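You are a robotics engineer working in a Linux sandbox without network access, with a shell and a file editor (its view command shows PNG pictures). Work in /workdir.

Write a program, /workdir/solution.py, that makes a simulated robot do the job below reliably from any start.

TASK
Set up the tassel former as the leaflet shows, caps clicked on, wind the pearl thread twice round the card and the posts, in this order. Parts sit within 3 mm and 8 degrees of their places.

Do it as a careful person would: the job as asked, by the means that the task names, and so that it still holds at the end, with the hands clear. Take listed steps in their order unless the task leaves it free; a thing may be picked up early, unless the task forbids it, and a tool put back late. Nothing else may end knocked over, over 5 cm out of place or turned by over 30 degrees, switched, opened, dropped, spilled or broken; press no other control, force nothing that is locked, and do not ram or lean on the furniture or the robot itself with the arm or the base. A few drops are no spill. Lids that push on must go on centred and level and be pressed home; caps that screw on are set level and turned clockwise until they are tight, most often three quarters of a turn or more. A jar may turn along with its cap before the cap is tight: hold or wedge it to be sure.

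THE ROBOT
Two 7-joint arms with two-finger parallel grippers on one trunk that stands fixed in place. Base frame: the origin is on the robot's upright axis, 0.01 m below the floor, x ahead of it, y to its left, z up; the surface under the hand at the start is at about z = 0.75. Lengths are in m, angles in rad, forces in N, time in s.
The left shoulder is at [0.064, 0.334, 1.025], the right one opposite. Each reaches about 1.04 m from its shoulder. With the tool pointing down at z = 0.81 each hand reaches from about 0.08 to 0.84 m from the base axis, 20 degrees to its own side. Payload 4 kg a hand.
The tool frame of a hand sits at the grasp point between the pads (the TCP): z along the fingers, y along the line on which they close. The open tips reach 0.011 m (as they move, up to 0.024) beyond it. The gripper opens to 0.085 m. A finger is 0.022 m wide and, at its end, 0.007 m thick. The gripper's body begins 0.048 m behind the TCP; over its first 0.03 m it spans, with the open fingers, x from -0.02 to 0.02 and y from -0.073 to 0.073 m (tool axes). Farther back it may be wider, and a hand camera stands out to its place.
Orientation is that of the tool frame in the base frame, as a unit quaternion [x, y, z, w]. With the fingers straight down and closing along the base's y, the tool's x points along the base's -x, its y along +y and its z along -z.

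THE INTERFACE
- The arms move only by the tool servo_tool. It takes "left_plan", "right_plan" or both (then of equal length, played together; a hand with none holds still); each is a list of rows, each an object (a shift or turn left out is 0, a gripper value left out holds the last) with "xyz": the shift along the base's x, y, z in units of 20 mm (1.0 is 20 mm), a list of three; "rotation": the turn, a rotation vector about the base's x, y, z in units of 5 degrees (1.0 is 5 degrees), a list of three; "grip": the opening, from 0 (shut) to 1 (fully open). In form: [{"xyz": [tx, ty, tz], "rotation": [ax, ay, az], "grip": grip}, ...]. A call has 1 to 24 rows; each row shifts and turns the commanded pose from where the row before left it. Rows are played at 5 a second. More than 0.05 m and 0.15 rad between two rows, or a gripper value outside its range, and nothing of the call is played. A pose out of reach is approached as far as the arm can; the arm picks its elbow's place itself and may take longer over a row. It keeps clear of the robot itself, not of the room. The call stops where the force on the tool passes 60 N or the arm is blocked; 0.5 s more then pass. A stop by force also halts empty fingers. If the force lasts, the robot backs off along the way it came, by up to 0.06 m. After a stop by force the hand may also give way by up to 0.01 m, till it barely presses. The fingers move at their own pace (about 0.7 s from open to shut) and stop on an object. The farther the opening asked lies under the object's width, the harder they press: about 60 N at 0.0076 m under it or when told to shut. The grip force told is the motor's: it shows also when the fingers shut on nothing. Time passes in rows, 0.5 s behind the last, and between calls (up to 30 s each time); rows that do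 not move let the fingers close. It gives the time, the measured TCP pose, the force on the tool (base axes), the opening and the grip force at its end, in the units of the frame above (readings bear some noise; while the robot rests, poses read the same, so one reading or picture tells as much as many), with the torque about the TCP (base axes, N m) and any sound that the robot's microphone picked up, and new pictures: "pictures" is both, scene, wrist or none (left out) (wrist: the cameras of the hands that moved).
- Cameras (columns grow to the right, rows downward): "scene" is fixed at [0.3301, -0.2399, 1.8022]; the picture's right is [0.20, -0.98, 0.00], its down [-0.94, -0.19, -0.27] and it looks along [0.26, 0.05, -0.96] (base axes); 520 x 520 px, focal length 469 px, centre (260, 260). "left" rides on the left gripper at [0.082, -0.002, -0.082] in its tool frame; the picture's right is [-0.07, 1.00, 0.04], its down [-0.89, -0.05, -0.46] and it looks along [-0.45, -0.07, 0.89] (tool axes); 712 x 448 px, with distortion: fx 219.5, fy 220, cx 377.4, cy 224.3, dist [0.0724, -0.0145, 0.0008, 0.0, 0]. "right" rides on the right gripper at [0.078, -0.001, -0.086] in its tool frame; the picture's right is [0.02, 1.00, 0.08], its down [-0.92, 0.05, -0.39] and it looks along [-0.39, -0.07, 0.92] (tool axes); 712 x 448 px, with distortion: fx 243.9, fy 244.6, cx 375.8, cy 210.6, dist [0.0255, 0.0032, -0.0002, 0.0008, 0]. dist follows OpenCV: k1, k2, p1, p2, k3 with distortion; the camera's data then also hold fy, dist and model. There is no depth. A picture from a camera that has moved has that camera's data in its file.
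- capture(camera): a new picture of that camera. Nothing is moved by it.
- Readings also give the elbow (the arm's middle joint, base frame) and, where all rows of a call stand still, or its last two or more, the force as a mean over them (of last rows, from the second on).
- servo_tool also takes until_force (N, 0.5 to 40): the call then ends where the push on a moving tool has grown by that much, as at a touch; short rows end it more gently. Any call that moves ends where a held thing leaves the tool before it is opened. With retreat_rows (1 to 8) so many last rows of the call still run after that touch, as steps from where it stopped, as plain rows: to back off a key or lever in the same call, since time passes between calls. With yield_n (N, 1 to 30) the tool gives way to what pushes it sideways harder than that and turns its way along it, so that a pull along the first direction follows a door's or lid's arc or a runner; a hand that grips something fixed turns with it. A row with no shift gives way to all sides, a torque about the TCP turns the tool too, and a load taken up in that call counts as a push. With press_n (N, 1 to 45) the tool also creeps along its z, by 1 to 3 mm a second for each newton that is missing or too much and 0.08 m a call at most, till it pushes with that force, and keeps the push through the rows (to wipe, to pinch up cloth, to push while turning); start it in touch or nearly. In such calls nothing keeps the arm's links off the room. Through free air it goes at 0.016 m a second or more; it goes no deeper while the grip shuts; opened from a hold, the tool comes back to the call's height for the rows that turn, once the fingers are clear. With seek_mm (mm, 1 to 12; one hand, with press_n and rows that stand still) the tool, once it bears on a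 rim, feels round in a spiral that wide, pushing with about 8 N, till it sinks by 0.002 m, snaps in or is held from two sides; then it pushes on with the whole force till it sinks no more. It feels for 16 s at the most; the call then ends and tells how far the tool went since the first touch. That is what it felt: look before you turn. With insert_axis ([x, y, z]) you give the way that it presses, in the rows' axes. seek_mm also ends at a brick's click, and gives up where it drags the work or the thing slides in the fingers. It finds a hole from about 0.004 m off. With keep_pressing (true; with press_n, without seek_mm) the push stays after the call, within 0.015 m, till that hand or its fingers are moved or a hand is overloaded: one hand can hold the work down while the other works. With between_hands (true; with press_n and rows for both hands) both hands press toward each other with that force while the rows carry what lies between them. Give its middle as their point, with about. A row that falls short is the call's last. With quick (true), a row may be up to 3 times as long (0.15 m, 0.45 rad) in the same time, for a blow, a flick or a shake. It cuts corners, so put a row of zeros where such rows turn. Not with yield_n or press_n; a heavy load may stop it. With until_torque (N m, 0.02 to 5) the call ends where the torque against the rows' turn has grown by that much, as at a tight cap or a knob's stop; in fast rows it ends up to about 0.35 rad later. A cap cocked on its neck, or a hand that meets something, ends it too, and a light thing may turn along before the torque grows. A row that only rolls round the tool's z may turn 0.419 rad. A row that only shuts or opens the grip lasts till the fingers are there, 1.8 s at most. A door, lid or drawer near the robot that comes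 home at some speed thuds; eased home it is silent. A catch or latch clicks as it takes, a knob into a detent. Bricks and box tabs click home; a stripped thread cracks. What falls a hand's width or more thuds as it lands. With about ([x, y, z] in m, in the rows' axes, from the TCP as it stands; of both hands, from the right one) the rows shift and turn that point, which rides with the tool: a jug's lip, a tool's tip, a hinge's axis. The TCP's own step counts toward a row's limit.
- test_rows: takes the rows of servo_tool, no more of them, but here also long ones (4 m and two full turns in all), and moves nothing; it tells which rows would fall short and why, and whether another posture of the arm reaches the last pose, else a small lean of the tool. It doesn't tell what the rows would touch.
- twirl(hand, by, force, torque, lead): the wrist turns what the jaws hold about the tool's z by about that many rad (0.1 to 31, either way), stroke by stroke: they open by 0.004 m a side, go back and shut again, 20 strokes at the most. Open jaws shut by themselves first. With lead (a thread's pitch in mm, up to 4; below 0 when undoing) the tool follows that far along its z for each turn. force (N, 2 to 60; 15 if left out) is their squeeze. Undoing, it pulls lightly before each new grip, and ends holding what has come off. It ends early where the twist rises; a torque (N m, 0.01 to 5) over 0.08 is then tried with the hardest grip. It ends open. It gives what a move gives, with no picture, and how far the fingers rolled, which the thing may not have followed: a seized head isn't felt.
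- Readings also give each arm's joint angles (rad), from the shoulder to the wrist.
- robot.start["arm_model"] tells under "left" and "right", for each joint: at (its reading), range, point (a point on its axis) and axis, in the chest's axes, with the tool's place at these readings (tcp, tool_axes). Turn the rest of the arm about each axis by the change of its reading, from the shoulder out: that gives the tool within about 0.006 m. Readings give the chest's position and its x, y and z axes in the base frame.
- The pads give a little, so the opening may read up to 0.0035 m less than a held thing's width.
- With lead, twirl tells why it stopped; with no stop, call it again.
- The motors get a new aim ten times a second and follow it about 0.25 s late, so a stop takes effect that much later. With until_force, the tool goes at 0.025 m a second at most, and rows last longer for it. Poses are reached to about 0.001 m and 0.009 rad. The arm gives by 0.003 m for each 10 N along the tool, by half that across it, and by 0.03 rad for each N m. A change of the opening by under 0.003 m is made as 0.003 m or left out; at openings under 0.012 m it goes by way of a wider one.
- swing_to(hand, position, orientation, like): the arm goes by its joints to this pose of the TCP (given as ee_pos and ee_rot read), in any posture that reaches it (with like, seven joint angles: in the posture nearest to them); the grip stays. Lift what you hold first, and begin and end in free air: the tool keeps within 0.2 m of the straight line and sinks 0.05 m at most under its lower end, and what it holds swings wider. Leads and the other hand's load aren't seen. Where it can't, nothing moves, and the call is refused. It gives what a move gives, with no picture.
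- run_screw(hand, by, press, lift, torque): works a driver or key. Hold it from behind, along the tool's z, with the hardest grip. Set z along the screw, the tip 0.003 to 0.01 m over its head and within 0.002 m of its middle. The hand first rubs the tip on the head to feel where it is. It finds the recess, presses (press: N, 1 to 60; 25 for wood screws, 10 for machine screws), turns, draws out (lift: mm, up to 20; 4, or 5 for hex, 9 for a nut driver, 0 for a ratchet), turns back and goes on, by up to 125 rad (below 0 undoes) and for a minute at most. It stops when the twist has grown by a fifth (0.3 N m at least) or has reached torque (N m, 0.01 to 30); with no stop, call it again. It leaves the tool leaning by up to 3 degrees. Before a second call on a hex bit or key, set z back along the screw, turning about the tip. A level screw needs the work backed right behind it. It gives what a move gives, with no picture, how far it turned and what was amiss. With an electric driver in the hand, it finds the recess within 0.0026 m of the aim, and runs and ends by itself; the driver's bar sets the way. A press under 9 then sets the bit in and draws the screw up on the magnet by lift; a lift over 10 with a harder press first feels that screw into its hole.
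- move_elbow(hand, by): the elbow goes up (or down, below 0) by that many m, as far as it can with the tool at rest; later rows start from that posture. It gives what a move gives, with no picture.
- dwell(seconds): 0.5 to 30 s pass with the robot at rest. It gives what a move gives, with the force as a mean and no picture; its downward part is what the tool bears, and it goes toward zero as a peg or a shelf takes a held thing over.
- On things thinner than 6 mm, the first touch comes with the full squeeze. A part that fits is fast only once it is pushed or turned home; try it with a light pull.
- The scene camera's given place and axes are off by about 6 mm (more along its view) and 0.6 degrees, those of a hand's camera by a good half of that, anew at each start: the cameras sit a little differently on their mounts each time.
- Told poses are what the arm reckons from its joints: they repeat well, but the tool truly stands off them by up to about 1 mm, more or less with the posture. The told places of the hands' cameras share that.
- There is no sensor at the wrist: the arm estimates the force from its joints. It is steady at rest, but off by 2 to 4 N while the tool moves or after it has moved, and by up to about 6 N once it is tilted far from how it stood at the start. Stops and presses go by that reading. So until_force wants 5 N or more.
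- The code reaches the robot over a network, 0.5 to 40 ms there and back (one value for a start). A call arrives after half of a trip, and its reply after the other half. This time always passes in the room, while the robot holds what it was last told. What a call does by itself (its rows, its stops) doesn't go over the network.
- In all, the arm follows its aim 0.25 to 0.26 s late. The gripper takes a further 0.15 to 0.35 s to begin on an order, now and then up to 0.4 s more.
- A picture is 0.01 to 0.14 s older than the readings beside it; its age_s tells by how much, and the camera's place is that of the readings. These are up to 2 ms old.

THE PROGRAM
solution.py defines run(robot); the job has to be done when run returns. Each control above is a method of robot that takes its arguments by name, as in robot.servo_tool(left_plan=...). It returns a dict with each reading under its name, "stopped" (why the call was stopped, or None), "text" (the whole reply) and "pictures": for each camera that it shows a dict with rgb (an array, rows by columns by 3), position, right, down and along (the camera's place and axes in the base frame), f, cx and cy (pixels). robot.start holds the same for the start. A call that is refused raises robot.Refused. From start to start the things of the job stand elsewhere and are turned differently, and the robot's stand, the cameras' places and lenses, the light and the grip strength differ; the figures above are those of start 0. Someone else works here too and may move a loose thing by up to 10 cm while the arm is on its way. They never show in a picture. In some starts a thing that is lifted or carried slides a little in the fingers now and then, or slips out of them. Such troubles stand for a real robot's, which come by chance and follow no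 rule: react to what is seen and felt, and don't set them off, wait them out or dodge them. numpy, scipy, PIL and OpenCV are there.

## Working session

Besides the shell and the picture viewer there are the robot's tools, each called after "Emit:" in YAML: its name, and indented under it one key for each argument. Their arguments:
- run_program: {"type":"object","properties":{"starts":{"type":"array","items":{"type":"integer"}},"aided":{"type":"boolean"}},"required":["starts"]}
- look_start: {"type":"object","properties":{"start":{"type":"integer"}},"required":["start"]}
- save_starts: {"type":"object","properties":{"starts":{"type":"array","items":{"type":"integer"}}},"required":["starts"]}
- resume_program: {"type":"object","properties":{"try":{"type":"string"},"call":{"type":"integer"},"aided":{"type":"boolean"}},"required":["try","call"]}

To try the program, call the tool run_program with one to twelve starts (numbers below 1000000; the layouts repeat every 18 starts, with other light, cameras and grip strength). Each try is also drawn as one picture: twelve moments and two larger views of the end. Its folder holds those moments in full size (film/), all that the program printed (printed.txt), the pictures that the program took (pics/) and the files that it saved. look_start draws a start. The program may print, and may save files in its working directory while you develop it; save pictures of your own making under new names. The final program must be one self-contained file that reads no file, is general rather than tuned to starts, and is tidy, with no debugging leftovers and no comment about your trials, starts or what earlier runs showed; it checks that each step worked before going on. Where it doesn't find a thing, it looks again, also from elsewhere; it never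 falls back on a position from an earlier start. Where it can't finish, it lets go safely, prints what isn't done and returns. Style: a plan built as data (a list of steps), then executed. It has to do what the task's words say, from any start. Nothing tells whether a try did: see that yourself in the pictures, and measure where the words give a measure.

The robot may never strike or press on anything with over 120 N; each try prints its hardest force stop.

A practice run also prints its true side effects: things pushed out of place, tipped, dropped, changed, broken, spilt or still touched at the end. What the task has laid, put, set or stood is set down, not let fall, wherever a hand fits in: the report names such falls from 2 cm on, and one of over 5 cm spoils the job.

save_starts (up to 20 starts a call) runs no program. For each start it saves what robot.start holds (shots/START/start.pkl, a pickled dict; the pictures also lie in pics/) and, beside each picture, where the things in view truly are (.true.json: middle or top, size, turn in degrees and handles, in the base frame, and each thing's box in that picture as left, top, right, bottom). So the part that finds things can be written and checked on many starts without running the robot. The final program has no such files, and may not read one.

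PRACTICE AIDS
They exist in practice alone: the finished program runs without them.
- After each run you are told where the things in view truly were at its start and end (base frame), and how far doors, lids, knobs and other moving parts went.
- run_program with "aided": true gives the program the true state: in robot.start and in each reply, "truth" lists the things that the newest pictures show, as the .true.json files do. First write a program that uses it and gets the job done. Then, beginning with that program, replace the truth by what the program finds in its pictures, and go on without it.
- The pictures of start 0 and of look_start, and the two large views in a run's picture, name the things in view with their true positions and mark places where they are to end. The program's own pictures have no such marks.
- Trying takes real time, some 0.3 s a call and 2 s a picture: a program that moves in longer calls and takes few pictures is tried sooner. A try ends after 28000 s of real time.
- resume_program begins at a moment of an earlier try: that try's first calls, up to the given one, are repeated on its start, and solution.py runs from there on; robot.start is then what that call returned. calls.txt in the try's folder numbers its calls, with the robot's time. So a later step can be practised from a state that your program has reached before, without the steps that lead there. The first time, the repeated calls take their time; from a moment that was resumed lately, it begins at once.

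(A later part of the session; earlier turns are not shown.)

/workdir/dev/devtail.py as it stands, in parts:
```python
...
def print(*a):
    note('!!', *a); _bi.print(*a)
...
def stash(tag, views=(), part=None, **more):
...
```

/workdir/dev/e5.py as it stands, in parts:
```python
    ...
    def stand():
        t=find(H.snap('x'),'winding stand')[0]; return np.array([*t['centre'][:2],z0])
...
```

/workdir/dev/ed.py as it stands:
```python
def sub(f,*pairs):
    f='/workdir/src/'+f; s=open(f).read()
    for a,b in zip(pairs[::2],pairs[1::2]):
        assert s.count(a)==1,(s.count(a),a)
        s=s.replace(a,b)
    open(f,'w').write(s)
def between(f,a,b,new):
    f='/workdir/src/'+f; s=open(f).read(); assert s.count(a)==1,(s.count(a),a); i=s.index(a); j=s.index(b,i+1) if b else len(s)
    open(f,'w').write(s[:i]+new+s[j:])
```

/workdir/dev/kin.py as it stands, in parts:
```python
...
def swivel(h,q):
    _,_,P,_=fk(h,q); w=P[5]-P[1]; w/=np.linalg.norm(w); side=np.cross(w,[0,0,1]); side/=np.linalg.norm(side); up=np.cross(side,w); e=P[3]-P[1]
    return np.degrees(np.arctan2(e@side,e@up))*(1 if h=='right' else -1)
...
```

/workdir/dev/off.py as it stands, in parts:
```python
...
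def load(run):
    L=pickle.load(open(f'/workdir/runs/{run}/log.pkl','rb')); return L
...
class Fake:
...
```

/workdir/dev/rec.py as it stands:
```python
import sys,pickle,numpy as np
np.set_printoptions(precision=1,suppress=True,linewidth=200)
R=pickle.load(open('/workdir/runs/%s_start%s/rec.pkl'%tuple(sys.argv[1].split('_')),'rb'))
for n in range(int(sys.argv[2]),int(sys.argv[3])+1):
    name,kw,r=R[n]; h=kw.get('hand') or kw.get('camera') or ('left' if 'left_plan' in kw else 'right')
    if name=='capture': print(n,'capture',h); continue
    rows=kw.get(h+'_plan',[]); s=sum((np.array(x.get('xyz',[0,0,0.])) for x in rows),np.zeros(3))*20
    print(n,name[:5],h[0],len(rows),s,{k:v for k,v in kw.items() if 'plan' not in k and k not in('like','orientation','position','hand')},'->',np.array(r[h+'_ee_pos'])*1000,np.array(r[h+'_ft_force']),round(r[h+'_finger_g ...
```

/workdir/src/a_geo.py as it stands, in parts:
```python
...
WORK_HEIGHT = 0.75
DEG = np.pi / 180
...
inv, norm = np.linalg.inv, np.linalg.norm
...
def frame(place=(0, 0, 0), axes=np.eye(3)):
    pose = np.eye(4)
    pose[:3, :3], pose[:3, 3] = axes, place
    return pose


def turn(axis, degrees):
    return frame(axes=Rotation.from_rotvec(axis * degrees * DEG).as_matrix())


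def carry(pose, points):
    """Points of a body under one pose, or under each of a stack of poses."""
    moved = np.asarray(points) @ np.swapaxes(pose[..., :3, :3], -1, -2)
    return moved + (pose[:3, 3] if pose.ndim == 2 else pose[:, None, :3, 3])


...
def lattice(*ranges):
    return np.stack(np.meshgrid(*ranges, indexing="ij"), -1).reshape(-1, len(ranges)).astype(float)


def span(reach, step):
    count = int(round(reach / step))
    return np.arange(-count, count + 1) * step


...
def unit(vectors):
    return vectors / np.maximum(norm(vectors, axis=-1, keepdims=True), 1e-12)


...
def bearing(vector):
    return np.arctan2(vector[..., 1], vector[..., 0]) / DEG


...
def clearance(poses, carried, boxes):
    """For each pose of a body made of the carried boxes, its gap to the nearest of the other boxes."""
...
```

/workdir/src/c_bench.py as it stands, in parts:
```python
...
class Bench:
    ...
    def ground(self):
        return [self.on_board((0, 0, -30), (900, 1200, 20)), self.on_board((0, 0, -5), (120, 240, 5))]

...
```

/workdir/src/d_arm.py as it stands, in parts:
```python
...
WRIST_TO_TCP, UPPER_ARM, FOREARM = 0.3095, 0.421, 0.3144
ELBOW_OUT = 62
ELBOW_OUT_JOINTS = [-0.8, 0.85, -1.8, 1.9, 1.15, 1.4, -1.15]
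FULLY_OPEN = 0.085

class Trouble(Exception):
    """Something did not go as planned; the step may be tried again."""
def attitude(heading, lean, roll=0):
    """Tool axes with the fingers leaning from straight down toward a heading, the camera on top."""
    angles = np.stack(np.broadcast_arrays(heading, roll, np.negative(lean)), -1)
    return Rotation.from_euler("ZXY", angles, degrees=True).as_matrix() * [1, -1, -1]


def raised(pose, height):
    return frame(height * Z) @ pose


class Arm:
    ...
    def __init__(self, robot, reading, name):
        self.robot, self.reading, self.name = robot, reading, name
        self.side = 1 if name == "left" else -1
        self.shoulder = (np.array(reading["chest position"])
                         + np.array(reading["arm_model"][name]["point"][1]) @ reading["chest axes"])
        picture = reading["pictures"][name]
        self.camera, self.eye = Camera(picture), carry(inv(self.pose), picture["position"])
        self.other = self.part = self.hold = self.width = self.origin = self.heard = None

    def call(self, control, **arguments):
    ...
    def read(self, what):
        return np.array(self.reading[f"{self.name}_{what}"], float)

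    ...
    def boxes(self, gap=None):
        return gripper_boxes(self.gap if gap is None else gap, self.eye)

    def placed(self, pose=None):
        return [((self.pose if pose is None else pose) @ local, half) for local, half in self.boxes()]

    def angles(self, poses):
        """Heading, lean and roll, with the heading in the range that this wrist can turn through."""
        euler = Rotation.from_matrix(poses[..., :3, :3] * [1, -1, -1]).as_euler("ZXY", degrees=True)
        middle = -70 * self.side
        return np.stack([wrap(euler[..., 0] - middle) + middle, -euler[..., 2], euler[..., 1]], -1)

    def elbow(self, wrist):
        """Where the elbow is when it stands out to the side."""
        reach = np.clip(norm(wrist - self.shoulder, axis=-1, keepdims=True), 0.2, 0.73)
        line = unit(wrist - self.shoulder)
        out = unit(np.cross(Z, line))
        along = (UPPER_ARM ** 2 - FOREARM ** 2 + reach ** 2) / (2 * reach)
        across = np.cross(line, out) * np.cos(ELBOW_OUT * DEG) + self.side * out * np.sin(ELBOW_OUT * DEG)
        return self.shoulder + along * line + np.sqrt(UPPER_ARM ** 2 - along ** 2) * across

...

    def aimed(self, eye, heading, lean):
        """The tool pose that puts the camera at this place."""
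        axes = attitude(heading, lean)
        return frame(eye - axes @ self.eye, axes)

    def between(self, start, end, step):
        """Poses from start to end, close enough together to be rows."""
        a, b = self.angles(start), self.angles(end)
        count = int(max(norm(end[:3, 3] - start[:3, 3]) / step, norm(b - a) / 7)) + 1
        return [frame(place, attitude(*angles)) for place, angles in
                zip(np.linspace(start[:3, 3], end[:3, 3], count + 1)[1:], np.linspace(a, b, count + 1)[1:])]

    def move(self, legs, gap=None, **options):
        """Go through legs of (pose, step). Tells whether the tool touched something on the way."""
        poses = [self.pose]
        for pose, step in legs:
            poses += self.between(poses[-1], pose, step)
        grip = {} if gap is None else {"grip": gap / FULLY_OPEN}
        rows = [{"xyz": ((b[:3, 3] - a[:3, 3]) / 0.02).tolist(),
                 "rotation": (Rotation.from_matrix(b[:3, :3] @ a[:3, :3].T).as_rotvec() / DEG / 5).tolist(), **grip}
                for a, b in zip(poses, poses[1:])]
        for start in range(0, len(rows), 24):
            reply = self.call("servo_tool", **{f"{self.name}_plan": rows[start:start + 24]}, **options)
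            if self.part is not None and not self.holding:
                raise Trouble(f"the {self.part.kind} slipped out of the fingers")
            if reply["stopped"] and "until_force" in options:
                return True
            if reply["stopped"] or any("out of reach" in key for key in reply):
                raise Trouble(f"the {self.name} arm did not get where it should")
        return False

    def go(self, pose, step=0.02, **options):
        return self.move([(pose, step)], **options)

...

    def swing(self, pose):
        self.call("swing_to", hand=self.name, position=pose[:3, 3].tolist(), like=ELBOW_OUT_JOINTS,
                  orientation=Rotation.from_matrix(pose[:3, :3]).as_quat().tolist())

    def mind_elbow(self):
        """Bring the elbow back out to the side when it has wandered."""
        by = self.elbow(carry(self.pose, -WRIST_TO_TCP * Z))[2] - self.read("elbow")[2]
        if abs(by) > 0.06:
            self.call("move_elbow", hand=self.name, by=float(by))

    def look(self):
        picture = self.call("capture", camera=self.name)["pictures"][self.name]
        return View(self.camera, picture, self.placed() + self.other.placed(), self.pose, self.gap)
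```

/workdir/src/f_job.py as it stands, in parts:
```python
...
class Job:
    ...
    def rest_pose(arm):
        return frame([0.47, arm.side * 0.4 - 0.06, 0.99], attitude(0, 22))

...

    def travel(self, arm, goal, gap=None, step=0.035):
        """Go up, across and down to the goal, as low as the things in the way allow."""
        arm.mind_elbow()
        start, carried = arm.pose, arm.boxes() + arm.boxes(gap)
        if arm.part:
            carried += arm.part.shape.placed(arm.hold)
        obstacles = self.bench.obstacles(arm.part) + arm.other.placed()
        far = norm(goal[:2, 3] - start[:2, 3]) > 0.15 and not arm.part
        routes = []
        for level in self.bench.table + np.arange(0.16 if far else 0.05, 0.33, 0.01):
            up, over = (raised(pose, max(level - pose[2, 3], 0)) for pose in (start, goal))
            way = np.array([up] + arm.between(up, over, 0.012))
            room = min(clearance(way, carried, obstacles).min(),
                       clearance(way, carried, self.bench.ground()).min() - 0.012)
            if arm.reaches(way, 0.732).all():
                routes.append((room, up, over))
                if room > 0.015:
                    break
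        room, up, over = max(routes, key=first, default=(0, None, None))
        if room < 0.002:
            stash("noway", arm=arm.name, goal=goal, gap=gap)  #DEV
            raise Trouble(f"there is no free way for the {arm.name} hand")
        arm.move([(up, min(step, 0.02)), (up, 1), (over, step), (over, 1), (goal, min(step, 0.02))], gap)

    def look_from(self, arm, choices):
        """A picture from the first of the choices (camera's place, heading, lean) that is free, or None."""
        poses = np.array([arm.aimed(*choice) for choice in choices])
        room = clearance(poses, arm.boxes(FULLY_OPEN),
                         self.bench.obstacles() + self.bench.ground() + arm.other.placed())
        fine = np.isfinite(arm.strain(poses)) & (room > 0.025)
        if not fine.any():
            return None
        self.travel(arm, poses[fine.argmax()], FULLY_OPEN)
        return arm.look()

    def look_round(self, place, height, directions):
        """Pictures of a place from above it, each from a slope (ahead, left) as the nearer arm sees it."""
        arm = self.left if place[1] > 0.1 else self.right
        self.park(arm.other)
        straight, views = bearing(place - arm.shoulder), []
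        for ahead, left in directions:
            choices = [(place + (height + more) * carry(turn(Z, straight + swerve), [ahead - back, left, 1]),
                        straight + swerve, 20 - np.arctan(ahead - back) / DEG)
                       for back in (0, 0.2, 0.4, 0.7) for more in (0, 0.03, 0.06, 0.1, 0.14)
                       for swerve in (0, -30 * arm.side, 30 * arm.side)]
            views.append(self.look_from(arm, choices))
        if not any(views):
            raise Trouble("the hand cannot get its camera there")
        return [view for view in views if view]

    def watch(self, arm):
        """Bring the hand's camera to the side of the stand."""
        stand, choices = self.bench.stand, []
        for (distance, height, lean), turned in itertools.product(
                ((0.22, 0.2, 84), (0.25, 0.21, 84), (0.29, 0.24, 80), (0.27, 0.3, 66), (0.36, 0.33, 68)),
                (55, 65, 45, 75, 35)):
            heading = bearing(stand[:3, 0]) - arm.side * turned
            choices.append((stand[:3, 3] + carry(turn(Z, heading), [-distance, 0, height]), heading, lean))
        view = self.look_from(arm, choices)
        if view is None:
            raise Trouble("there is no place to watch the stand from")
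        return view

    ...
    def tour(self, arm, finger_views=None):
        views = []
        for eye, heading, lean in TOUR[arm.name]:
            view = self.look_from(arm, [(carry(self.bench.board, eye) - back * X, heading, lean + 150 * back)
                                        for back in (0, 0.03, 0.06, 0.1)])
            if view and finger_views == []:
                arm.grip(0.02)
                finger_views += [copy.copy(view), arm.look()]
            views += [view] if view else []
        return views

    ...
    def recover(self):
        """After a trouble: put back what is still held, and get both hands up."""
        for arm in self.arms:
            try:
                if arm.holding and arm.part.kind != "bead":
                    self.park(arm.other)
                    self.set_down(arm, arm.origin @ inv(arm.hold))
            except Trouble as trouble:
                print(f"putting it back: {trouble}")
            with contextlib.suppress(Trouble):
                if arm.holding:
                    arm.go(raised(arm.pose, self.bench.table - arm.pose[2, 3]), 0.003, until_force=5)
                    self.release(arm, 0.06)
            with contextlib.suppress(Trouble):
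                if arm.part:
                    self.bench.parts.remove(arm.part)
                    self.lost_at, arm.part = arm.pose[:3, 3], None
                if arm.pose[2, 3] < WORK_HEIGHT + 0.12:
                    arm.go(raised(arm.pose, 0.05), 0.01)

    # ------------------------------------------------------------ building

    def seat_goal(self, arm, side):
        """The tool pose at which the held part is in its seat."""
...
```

```bash
cd /workdir/dev && python3 - <<'E'
from ed import *
sub('d_arm.py','''ELBOW_OUT = 62
ELBOW_OUT_JOINTS = [-0.8, 0.85, -1.8, 1.9, 1.15, 1.4, -1.15]
''','''# How far the elbow may stand out to the side, in degrees about the line from shoulder to wrist.
SWIVELS = np.arange(10, 105, 0.5)
# The joint angles that are used: clear of the joints' ends, and of a straight shoulder, elbow or wrist.
JOINT_RANGES = np.array([(-2.8, 2.8), (0.25, 2), (-2.8, 2.8), (0.28, 2.42), (-0.7, 2.75), (0.35, 1.92), (-2.85, 2.85)])
''')
between('d_arm.py','    def elbow(self, wrist):','    def aimed(','''    def postures(self, poses, swivels):
        """The joint angles and the elbow's place for each tool pose and each swivel."""
        wrist = (poses[:, :3, 3] - WRIST_TO_TCP * poses[:, :3, 2] - self.shoulder)[:, None]
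        reach = np.clip(norm(wrist, axis=-1, keepdims=True), 0.2, UPPER_ARM + FOREARM - 1e-4)
        line, out = unit(wrist), unit(np.cross(Z, wrist))
        along = (UPPER_ARM ** 2 - FOREARM ** 2 + reach ** 2) / (2 * reach)
        swivels = np.reshape(swivels, (-1, 1)) * DEG
        across = np.cross(line, out) * np.cos(swivels) + self.side * out * np.sin(swivels)
        elbow = along * line + np.sqrt(UPPER_ARM ** 2 - along ** 2) * across
        hinge = np.cross(across, line)
        upper, fore = (np.stack([np.cross(hinge, link), hinge, link], -1)
                       for link in (unit(elbow), unit(reach * line - elbow)))
        hand = np.swapaxes(fore, -1, -2) @ poses[:, None, :3, :3] * [-1, -1, 1]

        def ball(axes, first_sign):
            return [first_sign * np.arctan2(axes[..., 1, 2], axes[..., 0, 2]), np.arccos(axes[..., 2, 2].clip(-1, 1)),
                    self.side * np.arctan2(axes[..., 2, 1], -axes[..., 2, 0])]

        bend = np.arccos((upper[..., 2] * fore[..., 2]).sum(-1))
        return np.stack(ball(upper, -self.side) + [bend] + ball(hand, self.side), -1), self.shoulder + elbow

    def comfort(self, poses, swivels):
        """For each tool pose and each swivel, the least margin to any limit and how awkward it is."""
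        joints, elbow = self.postures(poses, swivels)
        wrist = (poses[:, :3, 3] - WRIST_TO_TCP * poses[:, :3, 2])[:, None] + 0 * elbow
        over_table = [elbow[..., 2] - WORK_HEIGHT - 0.16, wrist[..., 2] - WORK_HEIGHT - 0.1]
        under_shelf = [np.maximum(1.28 - joint[..., 2], 0.5 - joint[..., 0]) for joint in (elbow, wrist)]
        margins = np.concatenate([joints - JOINT_RANGES[:, 0], JOINT_RANGES[:, 1] - joints,
                                  8 * np.stack(over_table + under_shelf + [wrist[..., 0] - 0.18], -1)], -1)
        return margins.min(-1), (np.maximum(1 - margins / 0.45, 0) ** 2).sum(-1) + ((swivels - 55) / 80) ** 2

    def strain(self, poses, slack=0.0):
        """How awkward each tool pose is for this arm (inf: out of reach)."""
        margin, cost = self.comfort(poses, np.arange(20, 100, 15))
        heading = self.angles(poses)[:, 0] * -self.side
        fine = (margin > -slack) & (np.abs(heading[:, None] - 70) < 165)
        return np.where(fine, cost, np.inf).min(1) + ((heading - 30) / 150) ** 2

    def prepare(self, poses):
        """Move the elbow so that the arm gets through as many of the poses as it can; tells how many.

        On its way the arm takes the postures that change its joints least, so the elbow drifts.
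        """
        poses = np.array([self.pose] + poses)
        (joints, elbows), (margin, cost) = self.postures(poses, SWIVELS), self.comfort(poses, SWIVELS)
        now = norm(elbows[0] - self.read("elbow"), axis=1).argmin()
        fine = margin > min(-0.08, margin[0, now] - 0.02)
        fine[1:, [0, -1]] = False
        track = [[now] + [start for start in range(10, len(SWIVELS), 15)
                          if fine[0, min(start, now):max(start, now) + 1].all()]]
        for before, after in zip(joints, joints[1:]):
            track.append(norm(after - before[track[-1], None], axis=-1).argmin(1))
        visited = np.arange(len(poses))[:, None], np.array(track)
        counts = fine[visited].cumprod(0).sum(0) - 1
        bother = (visited[1][0] != now) * (0.3 if len(poses) > 8 else 10)
        best = np.lexsort((cost[visited].mean(0) / 2 + cost[visited][-1] + bother, -counts))[0]
        if counts[best] < 1:
            raise Trouble(f"the {self.name} arm has no posture for its way")
        if best:
            by = elbows[0, track[0][best], 2] - self.read("elbow")[2]
            self.call("move_elbow", hand=self.name, by=float(np.clip(by, -0.4, 0.4)))
        return counts[best] if counts[best] == len(poses) - 1 else max(1, 2 * counts[best] // 3)

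''')
between('d_arm.py','    def move(self','    def go(','''    def move(self, legs, gap=None, **options):
        """Go through legs of (pose, step). Tells whether the tool touched something on the way."""
        poses = [self.pose]
        for pose, step in legs:
            poses += self.between(poses[-1], pose, step)
        grip = {} if gap is None else {"grip": gap / FULLY_OPEN}
        while len(poses) > 1:
            count = min(24, len(poses) if options or len(poses) < 7 else self.prepare(poses[1:]))
            rows = [{"xyz": ((b - a)[:3, 3] / 0.02).tolist(),
                     "rotation": (Rotation.from_matrix((b @ inv(a))[:3, :3]).as_rotvec() / DEG / 5).tolist(), **grip}
                    for a, b in zip(poses[:count], poses[1:])]
            reply, poses = self.call("servo_tool", **{f"{self.name}_plan": rows}, **options), poses[count:]
            if self.part is not None and not self.holding:
                raise Trouble(f"the {self.part.kind} slipped out of the fingers")
            if reply["stopped"] and "until_force" in options:
                return True
            if reply["stopped"] or any("out of reach" in key for key in reply):
                raise Trouble(f"the {self.name} arm did not get where it should")
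        return False

''')
between('d_arm.py','    def swing(self','    def look(','''    def swing(self, pose):
        self.call("swing_to", hand=self.name, position=pose[:3, 3].tolist(),
                  orientation=Rotation.from_matrix(pose[:3, :3]).as_quat().tolist(),
                  like=self.postures(pose[None], 55)[0][0, 0].tolist())

    @property
    def twisted(self):
        """Whether the arm is in none of the postures that are planned with."""
        return norm(self.postures(self.pose[None], SWIVELS)[0][0] - self.read("joint angles"), axis=1).min() > 1

''')
between('f_job.py','    def travel(self','    def look_round(','''    def travel(self, arm, goal, gap=None, step=0.035):
        """Go up, across and down to the goal, as low and as straight as the things in the way allow."""
        start, carried = arm.pose, arm.boxes() + arm.boxes(gap)
        if arm.part:
            carried = arm.boxes() + arm.part.shape.placed(arm.hold)
        obstacles = self.bench.obstacles(arm.part) + arm.other.placed()
        aside = np.cross(Z, (goal - start)[:3, 3])
        levels = self.bench.table + np.arange(0.16 if norm(aside) > 0.15 and not arm.part else 0.05, 0.33, 0.015)
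        ends = []
        for pose in (start, goal):
            above = np.array([pose] + [raised(pose, max(level - pose[2, 3], 0)) for level in levels])
            ends.append(above[np.isfinite(arm.strain(above[1:], 0.04)).cumprod().cumsum()])
        routes = []
        for i, detour in sorted(itertools.product(range(len(levels)), span(0.12, 0.04)),
                                key=lambda choice: levels[choice[0]] + 0.8 * abs(choice[1])):
            up, over = ends[0][i], ends[1][i]
            middle = (up + over)[:3, 3] / 2 + detour * unit(aside)
            middle[2] = max(middle[2], levels[i])
            via = frame(middle, attitude(*(arm.angles(up) + arm.angles(over)) / 2))
            way = np.array([up] + arm.between(up, via, 0.012) + arm.between(via, over, 0.012))
            if np.isfinite(arm.strain(way, 0.06)).all():
                routes.append((min(clearance(way, carried, obstacles).min(),
                                   clearance(way, carried, self.bench.ground()).min() - 0.012), up, via, over))
                if routes[-1][0] > 0.013:
                    break
        room, up, via, over = max(routes, key=lambda route: round(route[0], 3), default=(0, None, None, None))
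        if room < 0.002:
            stash("noway", arm=arm.name, goal=goal, gap=gap)  #DEV
            raise Trouble(f"there is no free way for the {arm.name} hand")
        slow = min(step, 0.02)
        arm.move([(up, slow), (up, 1), (via, step), (over, step), (over, 1), (goal, slow)], gap)

    def look_from(self, arm, choices):
        """A picture from the best of the choices (drawback, camera's place, heading, lean), or None."""
        poses = np.array([arm.aimed(*choice[1:]) for choice in choices])
        room = clearance(poses, arm.boxes(FULLY_OPEN),
                         self.bench.obstacles() + self.bench.ground() + arm.other.placed())
        costs = np.where(room > 0.025, [choice[0] for choice in choices] + arm.strain(poses, -0.05), np.inf)
        if not np.isfinite(costs.min()):
            return None
        self.travel(arm, poses[costs.argmin()], FULLY_OPEN)
        return arm.look()

''')
sub('f_job.py','''            choices = [(place + (height + more) * carry(turn(Z, straight + swerve), [ahead - back, left, 1]),
''','''            choices = [(3 * back + 10 * more + abs(swerve) / 60,
                        place + (height + more) * carry(turn(Z, straight + swerve), [ahead - back, left, 1]),
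''','for back in (0, 0.2, 0.4, 0.7) for more','for back in (-0.4, -0.2, 0, 0.2, 0.4, 0.7) for more','for swerve in (0, -30 * arm.side, 30 * arm.side)]','for swerve in span(60, 30)]',
'''        for (distance, height, lean), turned in itertools.product(
                ((0.22, 0.2, 84), (0.25, 0.21, 84), (0.29, 0.24, 80), (0.27, 0.3, 66), (0.36, 0.33, 68)),
                (55, 65, 45, 75, 35)):
            heading = bearing(stand[:3, 0]) - arm.side * turned
            choices.append((stand[:3, 3] + carry(turn(Z, heading), [-distance, 0, height]), heading, lean))
''','''        for distance, height, lean, turned in lattice(np.arange(0.18, 0.4, 0.03), np.arange(0.2, 0.35, 0.03),
                                                      (56, 62, 68, 74), range(30, 91, 10)):
            heading = bearing(stand[:3, 0]) - arm.side * turned
            if height - distance * np.tan((76 - lean) * DEG) > 0.165:
                choices.append((8 * (distance + height) + abs(turned - 62) / 35,
                                stand[:3, 3] + carry(turn(Z, heading), [-distance, 0, height]), heading, lean))
''','''[(carry(self.bench.board, eye) - back * X, heading, lean + 150 * back)
                                        for back in (0, 0.03, 0.06, 0.1)])''','''[(30 * abs(back), carry(self.bench.board, eye) - back * X, heading,
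                                         lean + 150 * back) for back in span(0.12, 0.03)])''',
'''                if arm.pose[2, 3] < WORK_HEIGHT + 0.12:
                    arm.go(raised(arm.pose, 0.05), 0.01)
''','''                if arm.pose[2, 3] < WORK_HEIGHT + 0.12:
                    arm.go(raised(arm.pose, 0.05), 0.015)
                if arm.twisted:
                    arm.go(raised(arm.pose, WORK_HEIGHT + 0.23 - arm.pose[2, 3]), 0.04)
                    arm.swing(self.rest_pose(arm))
''')
E
cat > t14.py <<'E'
from off import *
fk=Fake('010_7'); job=Job(fk)
for n in (1,2,5,12,27,30,42):
    job.right.reading.update(fk.R[n][2])
    for a in job.arms:
        J,E=a.postures(a.pose[None],np.arange(-10,120,.5)); i=norm(E[0]-a.read('elbow'),axis=1).argmin()
        print(n,a.name,J[0,i]-a.read('joint angles'),E[0,i]-a.read('elbow'),a.twisted)
E
python3 t14.py; cd ..; grep -v register runs/010_start3/log.txt | sed -n 10,60p | cut -c1-170; grep -A14 "collar on the left" runs/010_start6/log.txt | head -32 | cut -c1-170
```

```text
1 right [-0.43 -0.16 -0.77 -0.01  0.32 -0.1  -0.32] [-0.03 -0.09  0.03] True
1 left [-0.03 -0.02 -0.06  0.03 -0.04  0.01 -0.02] [0. 0. 0.] False
2 right [-0.04 -0.02 -0.06  0.04 -0.04  0.01 -0.02] [ 0. -0.  0.] False
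2 left [-0.03 -0.02 -0.06  0.03 -0.04  0.01 -0.02] [0. 0. 0.] False
5 right [-0.02 -0.02 -0.06  0.03 -0.03  0.03 -0.01] [0. 0. 0.] False
5 left [-0.03 -0.02 -0.06  0.03 -0.04  0.01 -0.02] [0. 0. 0.] False
12 right [-0.03 -0.02 -0.02  0.04 -0.02  0.01 -0.02] [ 0. -0.  0.] False
12 left [-0.03 -0.02 -0.06  0.03 -0.04  0.01 -0.02] [0. 0. 0.] False
27 right [-0.04 -0.02 -0.06  0.04 -0.04  0.02 -0.02] [ 0. -0.  0.] False
27 left [-0.02 -0.01 -0.02  0.02 -0.01  0.02 -0.02] [ 0.  0. -0.] False
30 right [-0.04 -0.02 -0.06  0.04 -0.04  0.02 -0.02] [ 0. -0.  0.] False
30 left [-0.   -0.   -0.02  0.    0.08  0.01 -0.09] [-0.  0. -0.] False
42 right [-0.04 -0.01 -0.02  0.08  0.   -0.   -0.04] [ 0.   -0.01  0.  ] False
42 left [-0.03 -0.02 -0.06  0.03 -0.04  0.01 -0.02] [0. 0. 0.] False
#32 survey bead [1.10 0.90] <0.1 0.0 -0.8 y-0 t91/0>
#33 == right post in its socket
#38 inspect post [0.98] <0.3 0.1 -0.5 y-1 t0/0>
#38  plan True right 0.85 [-6.0 30.0 0.16] 30.0 24.2 0
#40  over <0.3 0.2 -0.5 y-1 t0/0> [0.56]
#42  gap 17.2 17.2 [0.93 -0.61 -0.70]
#46 !! right post in its socket: the left arm did not get where it should
#53  SEATED post <-50.5 110.1 25.9 y9 t1/0> [0.84 -0.36 11.8] [-0.24]
#59 inspect post [0.80] <-0.3 0.3 -1.0 y0 t0/0>
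#59  plan True right 1.31 [92.2 30.0 -0.09] 30.1 27.4 0
#61  over <-0.2 0.5 -1.0 y1 t0/0> [0.30]
#63  gap 13.2 13.4 [-0.05 0.21 -0.50]
#67 !! right post in its socket: the left arm did not get where it should
#74  SEATED post <-50.8 110.8 13.6 y8 t3/0> [-0.34 -0.11 -0.49] [-0.19]
#79 inspect post [0.83] <0.5 -0.2 -1.1 y-1 t0/0>
#79  plan True right 1.02 [-5.7 30.0 0.19] 30.0 24.2 0
#81  over <0.6 0.0 -1.1 y-0 t0/0> [0.56]
#83  gap 17.2 17.2 [0.53 -0.14 -0.55]
#86 !! right post in its socket: the left arm did not get where it should
#93  SEATED post <-67.0 149.3 13.8 y2 t3/0> [-0.39 -0.72 -0.26] [-0.17]
#99 inspect post [0.81] <0.4 0.5 -1.0 y-0 t0/0>
#99  plan True right 1.49 [91.8 25.0 -0.02] 25.1 27.4 0
#101  over <0.4 0.5 -1.0 y0 t0/0> [0.25]
#103  gap 13.2 13.4 [-0.24 -0.20 -0.21]
#107 !! right post in its socket: the left arm did not get where it should
#114  SEATED post <-65.6 149.4 13.8 y2 t2/0> [0.58 0.01 -0.29] [-0.20]
#115 !! Not done: right post in its socket; left post in its socket; collar on the right post; collar on the left post; card in the grooves; cap clicked on the right post
#115 END clock 284.8 cpu 40.5 wall 397.8
#109 == collar on the left post
#113 inspect collar [0.79] <0.3 0.1 0.2 y-0 t14/15>
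#113  plan True left 2.9 [-65.9 40.0 13.5] 34.8 45.7 0
#119  over <55.3 -52.7 5.2 y15 t14/0> [-0.46]
#119 !! collar on the left post: the collar is no longer under the hand
#126  register <0.5 -0.1 -0.8 y-0 t0/0> [0.89 0.90]
#126  SEATED collar <3.0 57.7 1.9 y-0 t1/0> [0.33 1.40 2.5] [-0.06]
#130 inspect collar [-0.30] <78.9 -69.0 4.5 y-10 t16/0>
#130  search [0.69 0.62 0.58 0.56 0.37] <0.7 -0.7 0.2 y1 t1/0>
#135 !! collar on the left post: the right arm did not get where it should
#139  register <0.6 -0.0 -0.9 y-0 t0/0> [0.89 0.90]
#139  SEATED collar <2.9 58.1 2.3 y0 t1/0> [0.06 1.69 2.9] [-0.08]
#142 !! collar on the left post: the right arm did not get where it should
#146  register <0.6 -0.1 -0.9 y-0 t0/0> [0.88 0.89]
#146  SEATED collar <3.2 57.5 1.6 y-1 t1/0> [0.46 1.14 2.3] [-0.06]
#149 !! collar on the left post: the right arm did not get where it should
#153  register <0.5 -0.2 -0.8 y-0 t0/0> [0.89 0.90]
#153  SEATED collar <3.8 58.3 0.9 y0 t1/0> [1.12 1.98 1.58] [-0.07]
#154 !! Not done: collar on the left post; card in the grooves; cap clicked on the right post; cap clicked on the left post; thread wound twice round
#154 END clock 348.2 cpu 46.8 wall 440.1
```

```bash
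cd /workdir/dev && python3 - <<'E'
from ed import *
sub('d_arm.py','''        self.shoulder = (np.array(reading["chest position"])
                         + np.array(reading["arm_model"][name]["point"][1]) @ reading["chest axes"])
''','''        upright, level = reading["arm_model"][name]["point"][:2]
        self.shoulder = reading["chest position"] + np.r_[upright[:2], level[2]] @ reading["chest axes"]
''')
E
python3 t14.py | tail -6; python3 rec.py 010_3 83 91; python3 rec.py 010_3 46 50; python3 rec.py 010_3 107 110; cat > tr.py <<'E'
# tr.py run name : when did things of this name move
import sys,pickle,numpy as np
R=pickle.load(open('/workdir/runs/%s_start%s/rec.pkl'%tuple(sys.argv[1].split('_')),'rb')); last=None
for n,(name,kw,r) in enumerate(R):
    if not r['pictures'] or (len(sys.argv)>3 and not int(sys.argv[3])<=n<=int(sys.argv[4])): continue
    t=[(t['centre'],t.get('yaw'),t.get('tilt')) for t in r['truth'] if sys.argv[2] in t['name'] and 'centre' in t]
    if t and (last is None or any(min(np.abs(np.subtract(a[0],b[0])).max() for b in last)>0.0015 for a in t)): print(n,t); last=t
E
python3 tr.py 010_3 grooved; python3 -c "
import kin,numpy as np
for h in('left','right'): print(kin.fk(h,np.zeros(7))[0].round(4))"
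```

```text
27 right [-0.04 -0.01 -0.06  0.03 -0.03  0.02 -0.01] [ 0.  0. -0.] False
27 left [-0.03 -0.02 -0.02  0.03 -0.02  0.02 -0.01] [-0.  0. -0.] False
30 right [-0.04 -0.01 -0.06  0.03 -0.03  0.02 -0.01] [ 0.  0. -0.] False
30 left [-0.03 -0.   -0.04  0.01  0.09  0.01 -0.09] [-0. -0. -0.] False
42 right [-0.03 -0.01 -0.02  0.03  0.    0.02 -0.01] [ 0. -0.  0.] False
42 left [-0.04 -0.01 -0.07  0.03 -0.03  0.02 -0.01] [ 0.  0. -0.] False
83 servo r 1 [0. 0. 0.] {} -> [ 663.  -256.7  842.9] [-1.1  3.7 -0.1] 17.2 24.4   
84 servo r 4 [ 0.  0. 30.] {} -> [ 662.8 -256.6  873.1] [-1.9  1.  -2.6] 17.2 25.0   
85 servo r 9 [-51.6 110.1  12.2] {} -> [ 611.8 -146.9  885.7] [-2.8  2.8 -1.2] 17.2 24.9   
86 servo l 18 [  56.7 -340.3 -138.5] {} -> [504.  139.2 933.4] [ 1.3 -0.3  1. ] 84.7 0.1   ['left hand out of reach, approached as far as the arm can']
87 servo l 11 [-34.  200.8  56.6] {} -> [469.2 340.5 990.2] [ 1.2 -1.9 -0.3] 84.7 0.1   
88 servo r 9 [  51.2 -109.8  -12.8] {} -> [ 662.4 -256.6  872.6] [-1.5  2.2 -0.5] 17.2 24.2   
89 servo r 12 [  0.6  -0.1 -32.7] {'until_force': 5} -> [ 663.9 -256.6  857.9] [-0.9  3.  -1.8] 17.2 24.1 stopped in row 6 (right hand): the force on the to  
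90 servo r 1 [0. 0. 0.] {} -> [ 662.8 -256.6  858.1] [-1.3  2.7 -2. ] 24.4 0.0   
91 servo r 5 [ 0.  0. 60.] {} -> [ 662.7 -257.2  918.4] [-1.4  0.6 -0.8] 24.4 0.1   
46 servo l 18 [  56.5 -340.7 -138.4] {} -> [506.2 130.1 930.4] [ 2.3 -1.3  1.1] 84.7 0.1   ['left hand out of reach, approached as far as the arm can']
47 servo l 11 [-36.2 209.9  59.6] {} -> [469.7 341.4 990.2] [ 0. -1.  0.] 84.7 0.1   
48 servo r 9 [  53.6 -109.1  -12. ] {} -> [ 664.1 -256.5  872.4] [-0.4  2.  -0.2] 17.2 25.3   
49 servo r 12 [  0.1  -0.1 -32.1] {'until_force': 5} -> [ 664.7 -257.3  858.6] [-1.5  4.3  0.8] 17.2 25.9 stopped in row 5 (right hand): the force on the to  
50 servo r 1 [0. 0. 0.] {} -> [ 663.5 -256.2  858.4] [-0.6  4.1  0.1] 24.4 0.0   
107 servo l 18 [  57.1 -340.5 -138.3] {} -> [506.2 130.9 931.2] [ 1.  -0.4  0.4] 84.7 0.0   ['left hand out of reach, approached as far as the arm can']
108 servo l 11 [-36.2 209.1  58.8] {} -> [470.2 340.8 990.9] [ 1.2 -0.4 -1. ] 84.7 0.0   
109 servo r 20 [  67.8 -149.7  -12.2] {} -> [ 685.4 -300.6  873.9] [-0.5  1.7  1.1] 13.2 26.9   
110 servo r 12 [ -0.5  -0.2 -33. ] {'until_force': 5} -> [ 685.2 -300.6  857.9] [ 1.   1.5 -1.3] 13.2 26.6 stopped in row 6 (right hand): the force on the to  
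0 [([0.669, -0.257, 0.801], 85.0, 0), ([0.684, -0.296, 0.801], 92.0, 0)]
93 [([0.628, -0.319, 0.751], -98.0, 90), ([0.684, -0.296, 0.801], 92.0, 0)]
[0.06   0.3286 2.0693]
[ 0.0601 -0.3286  2.0694]
```

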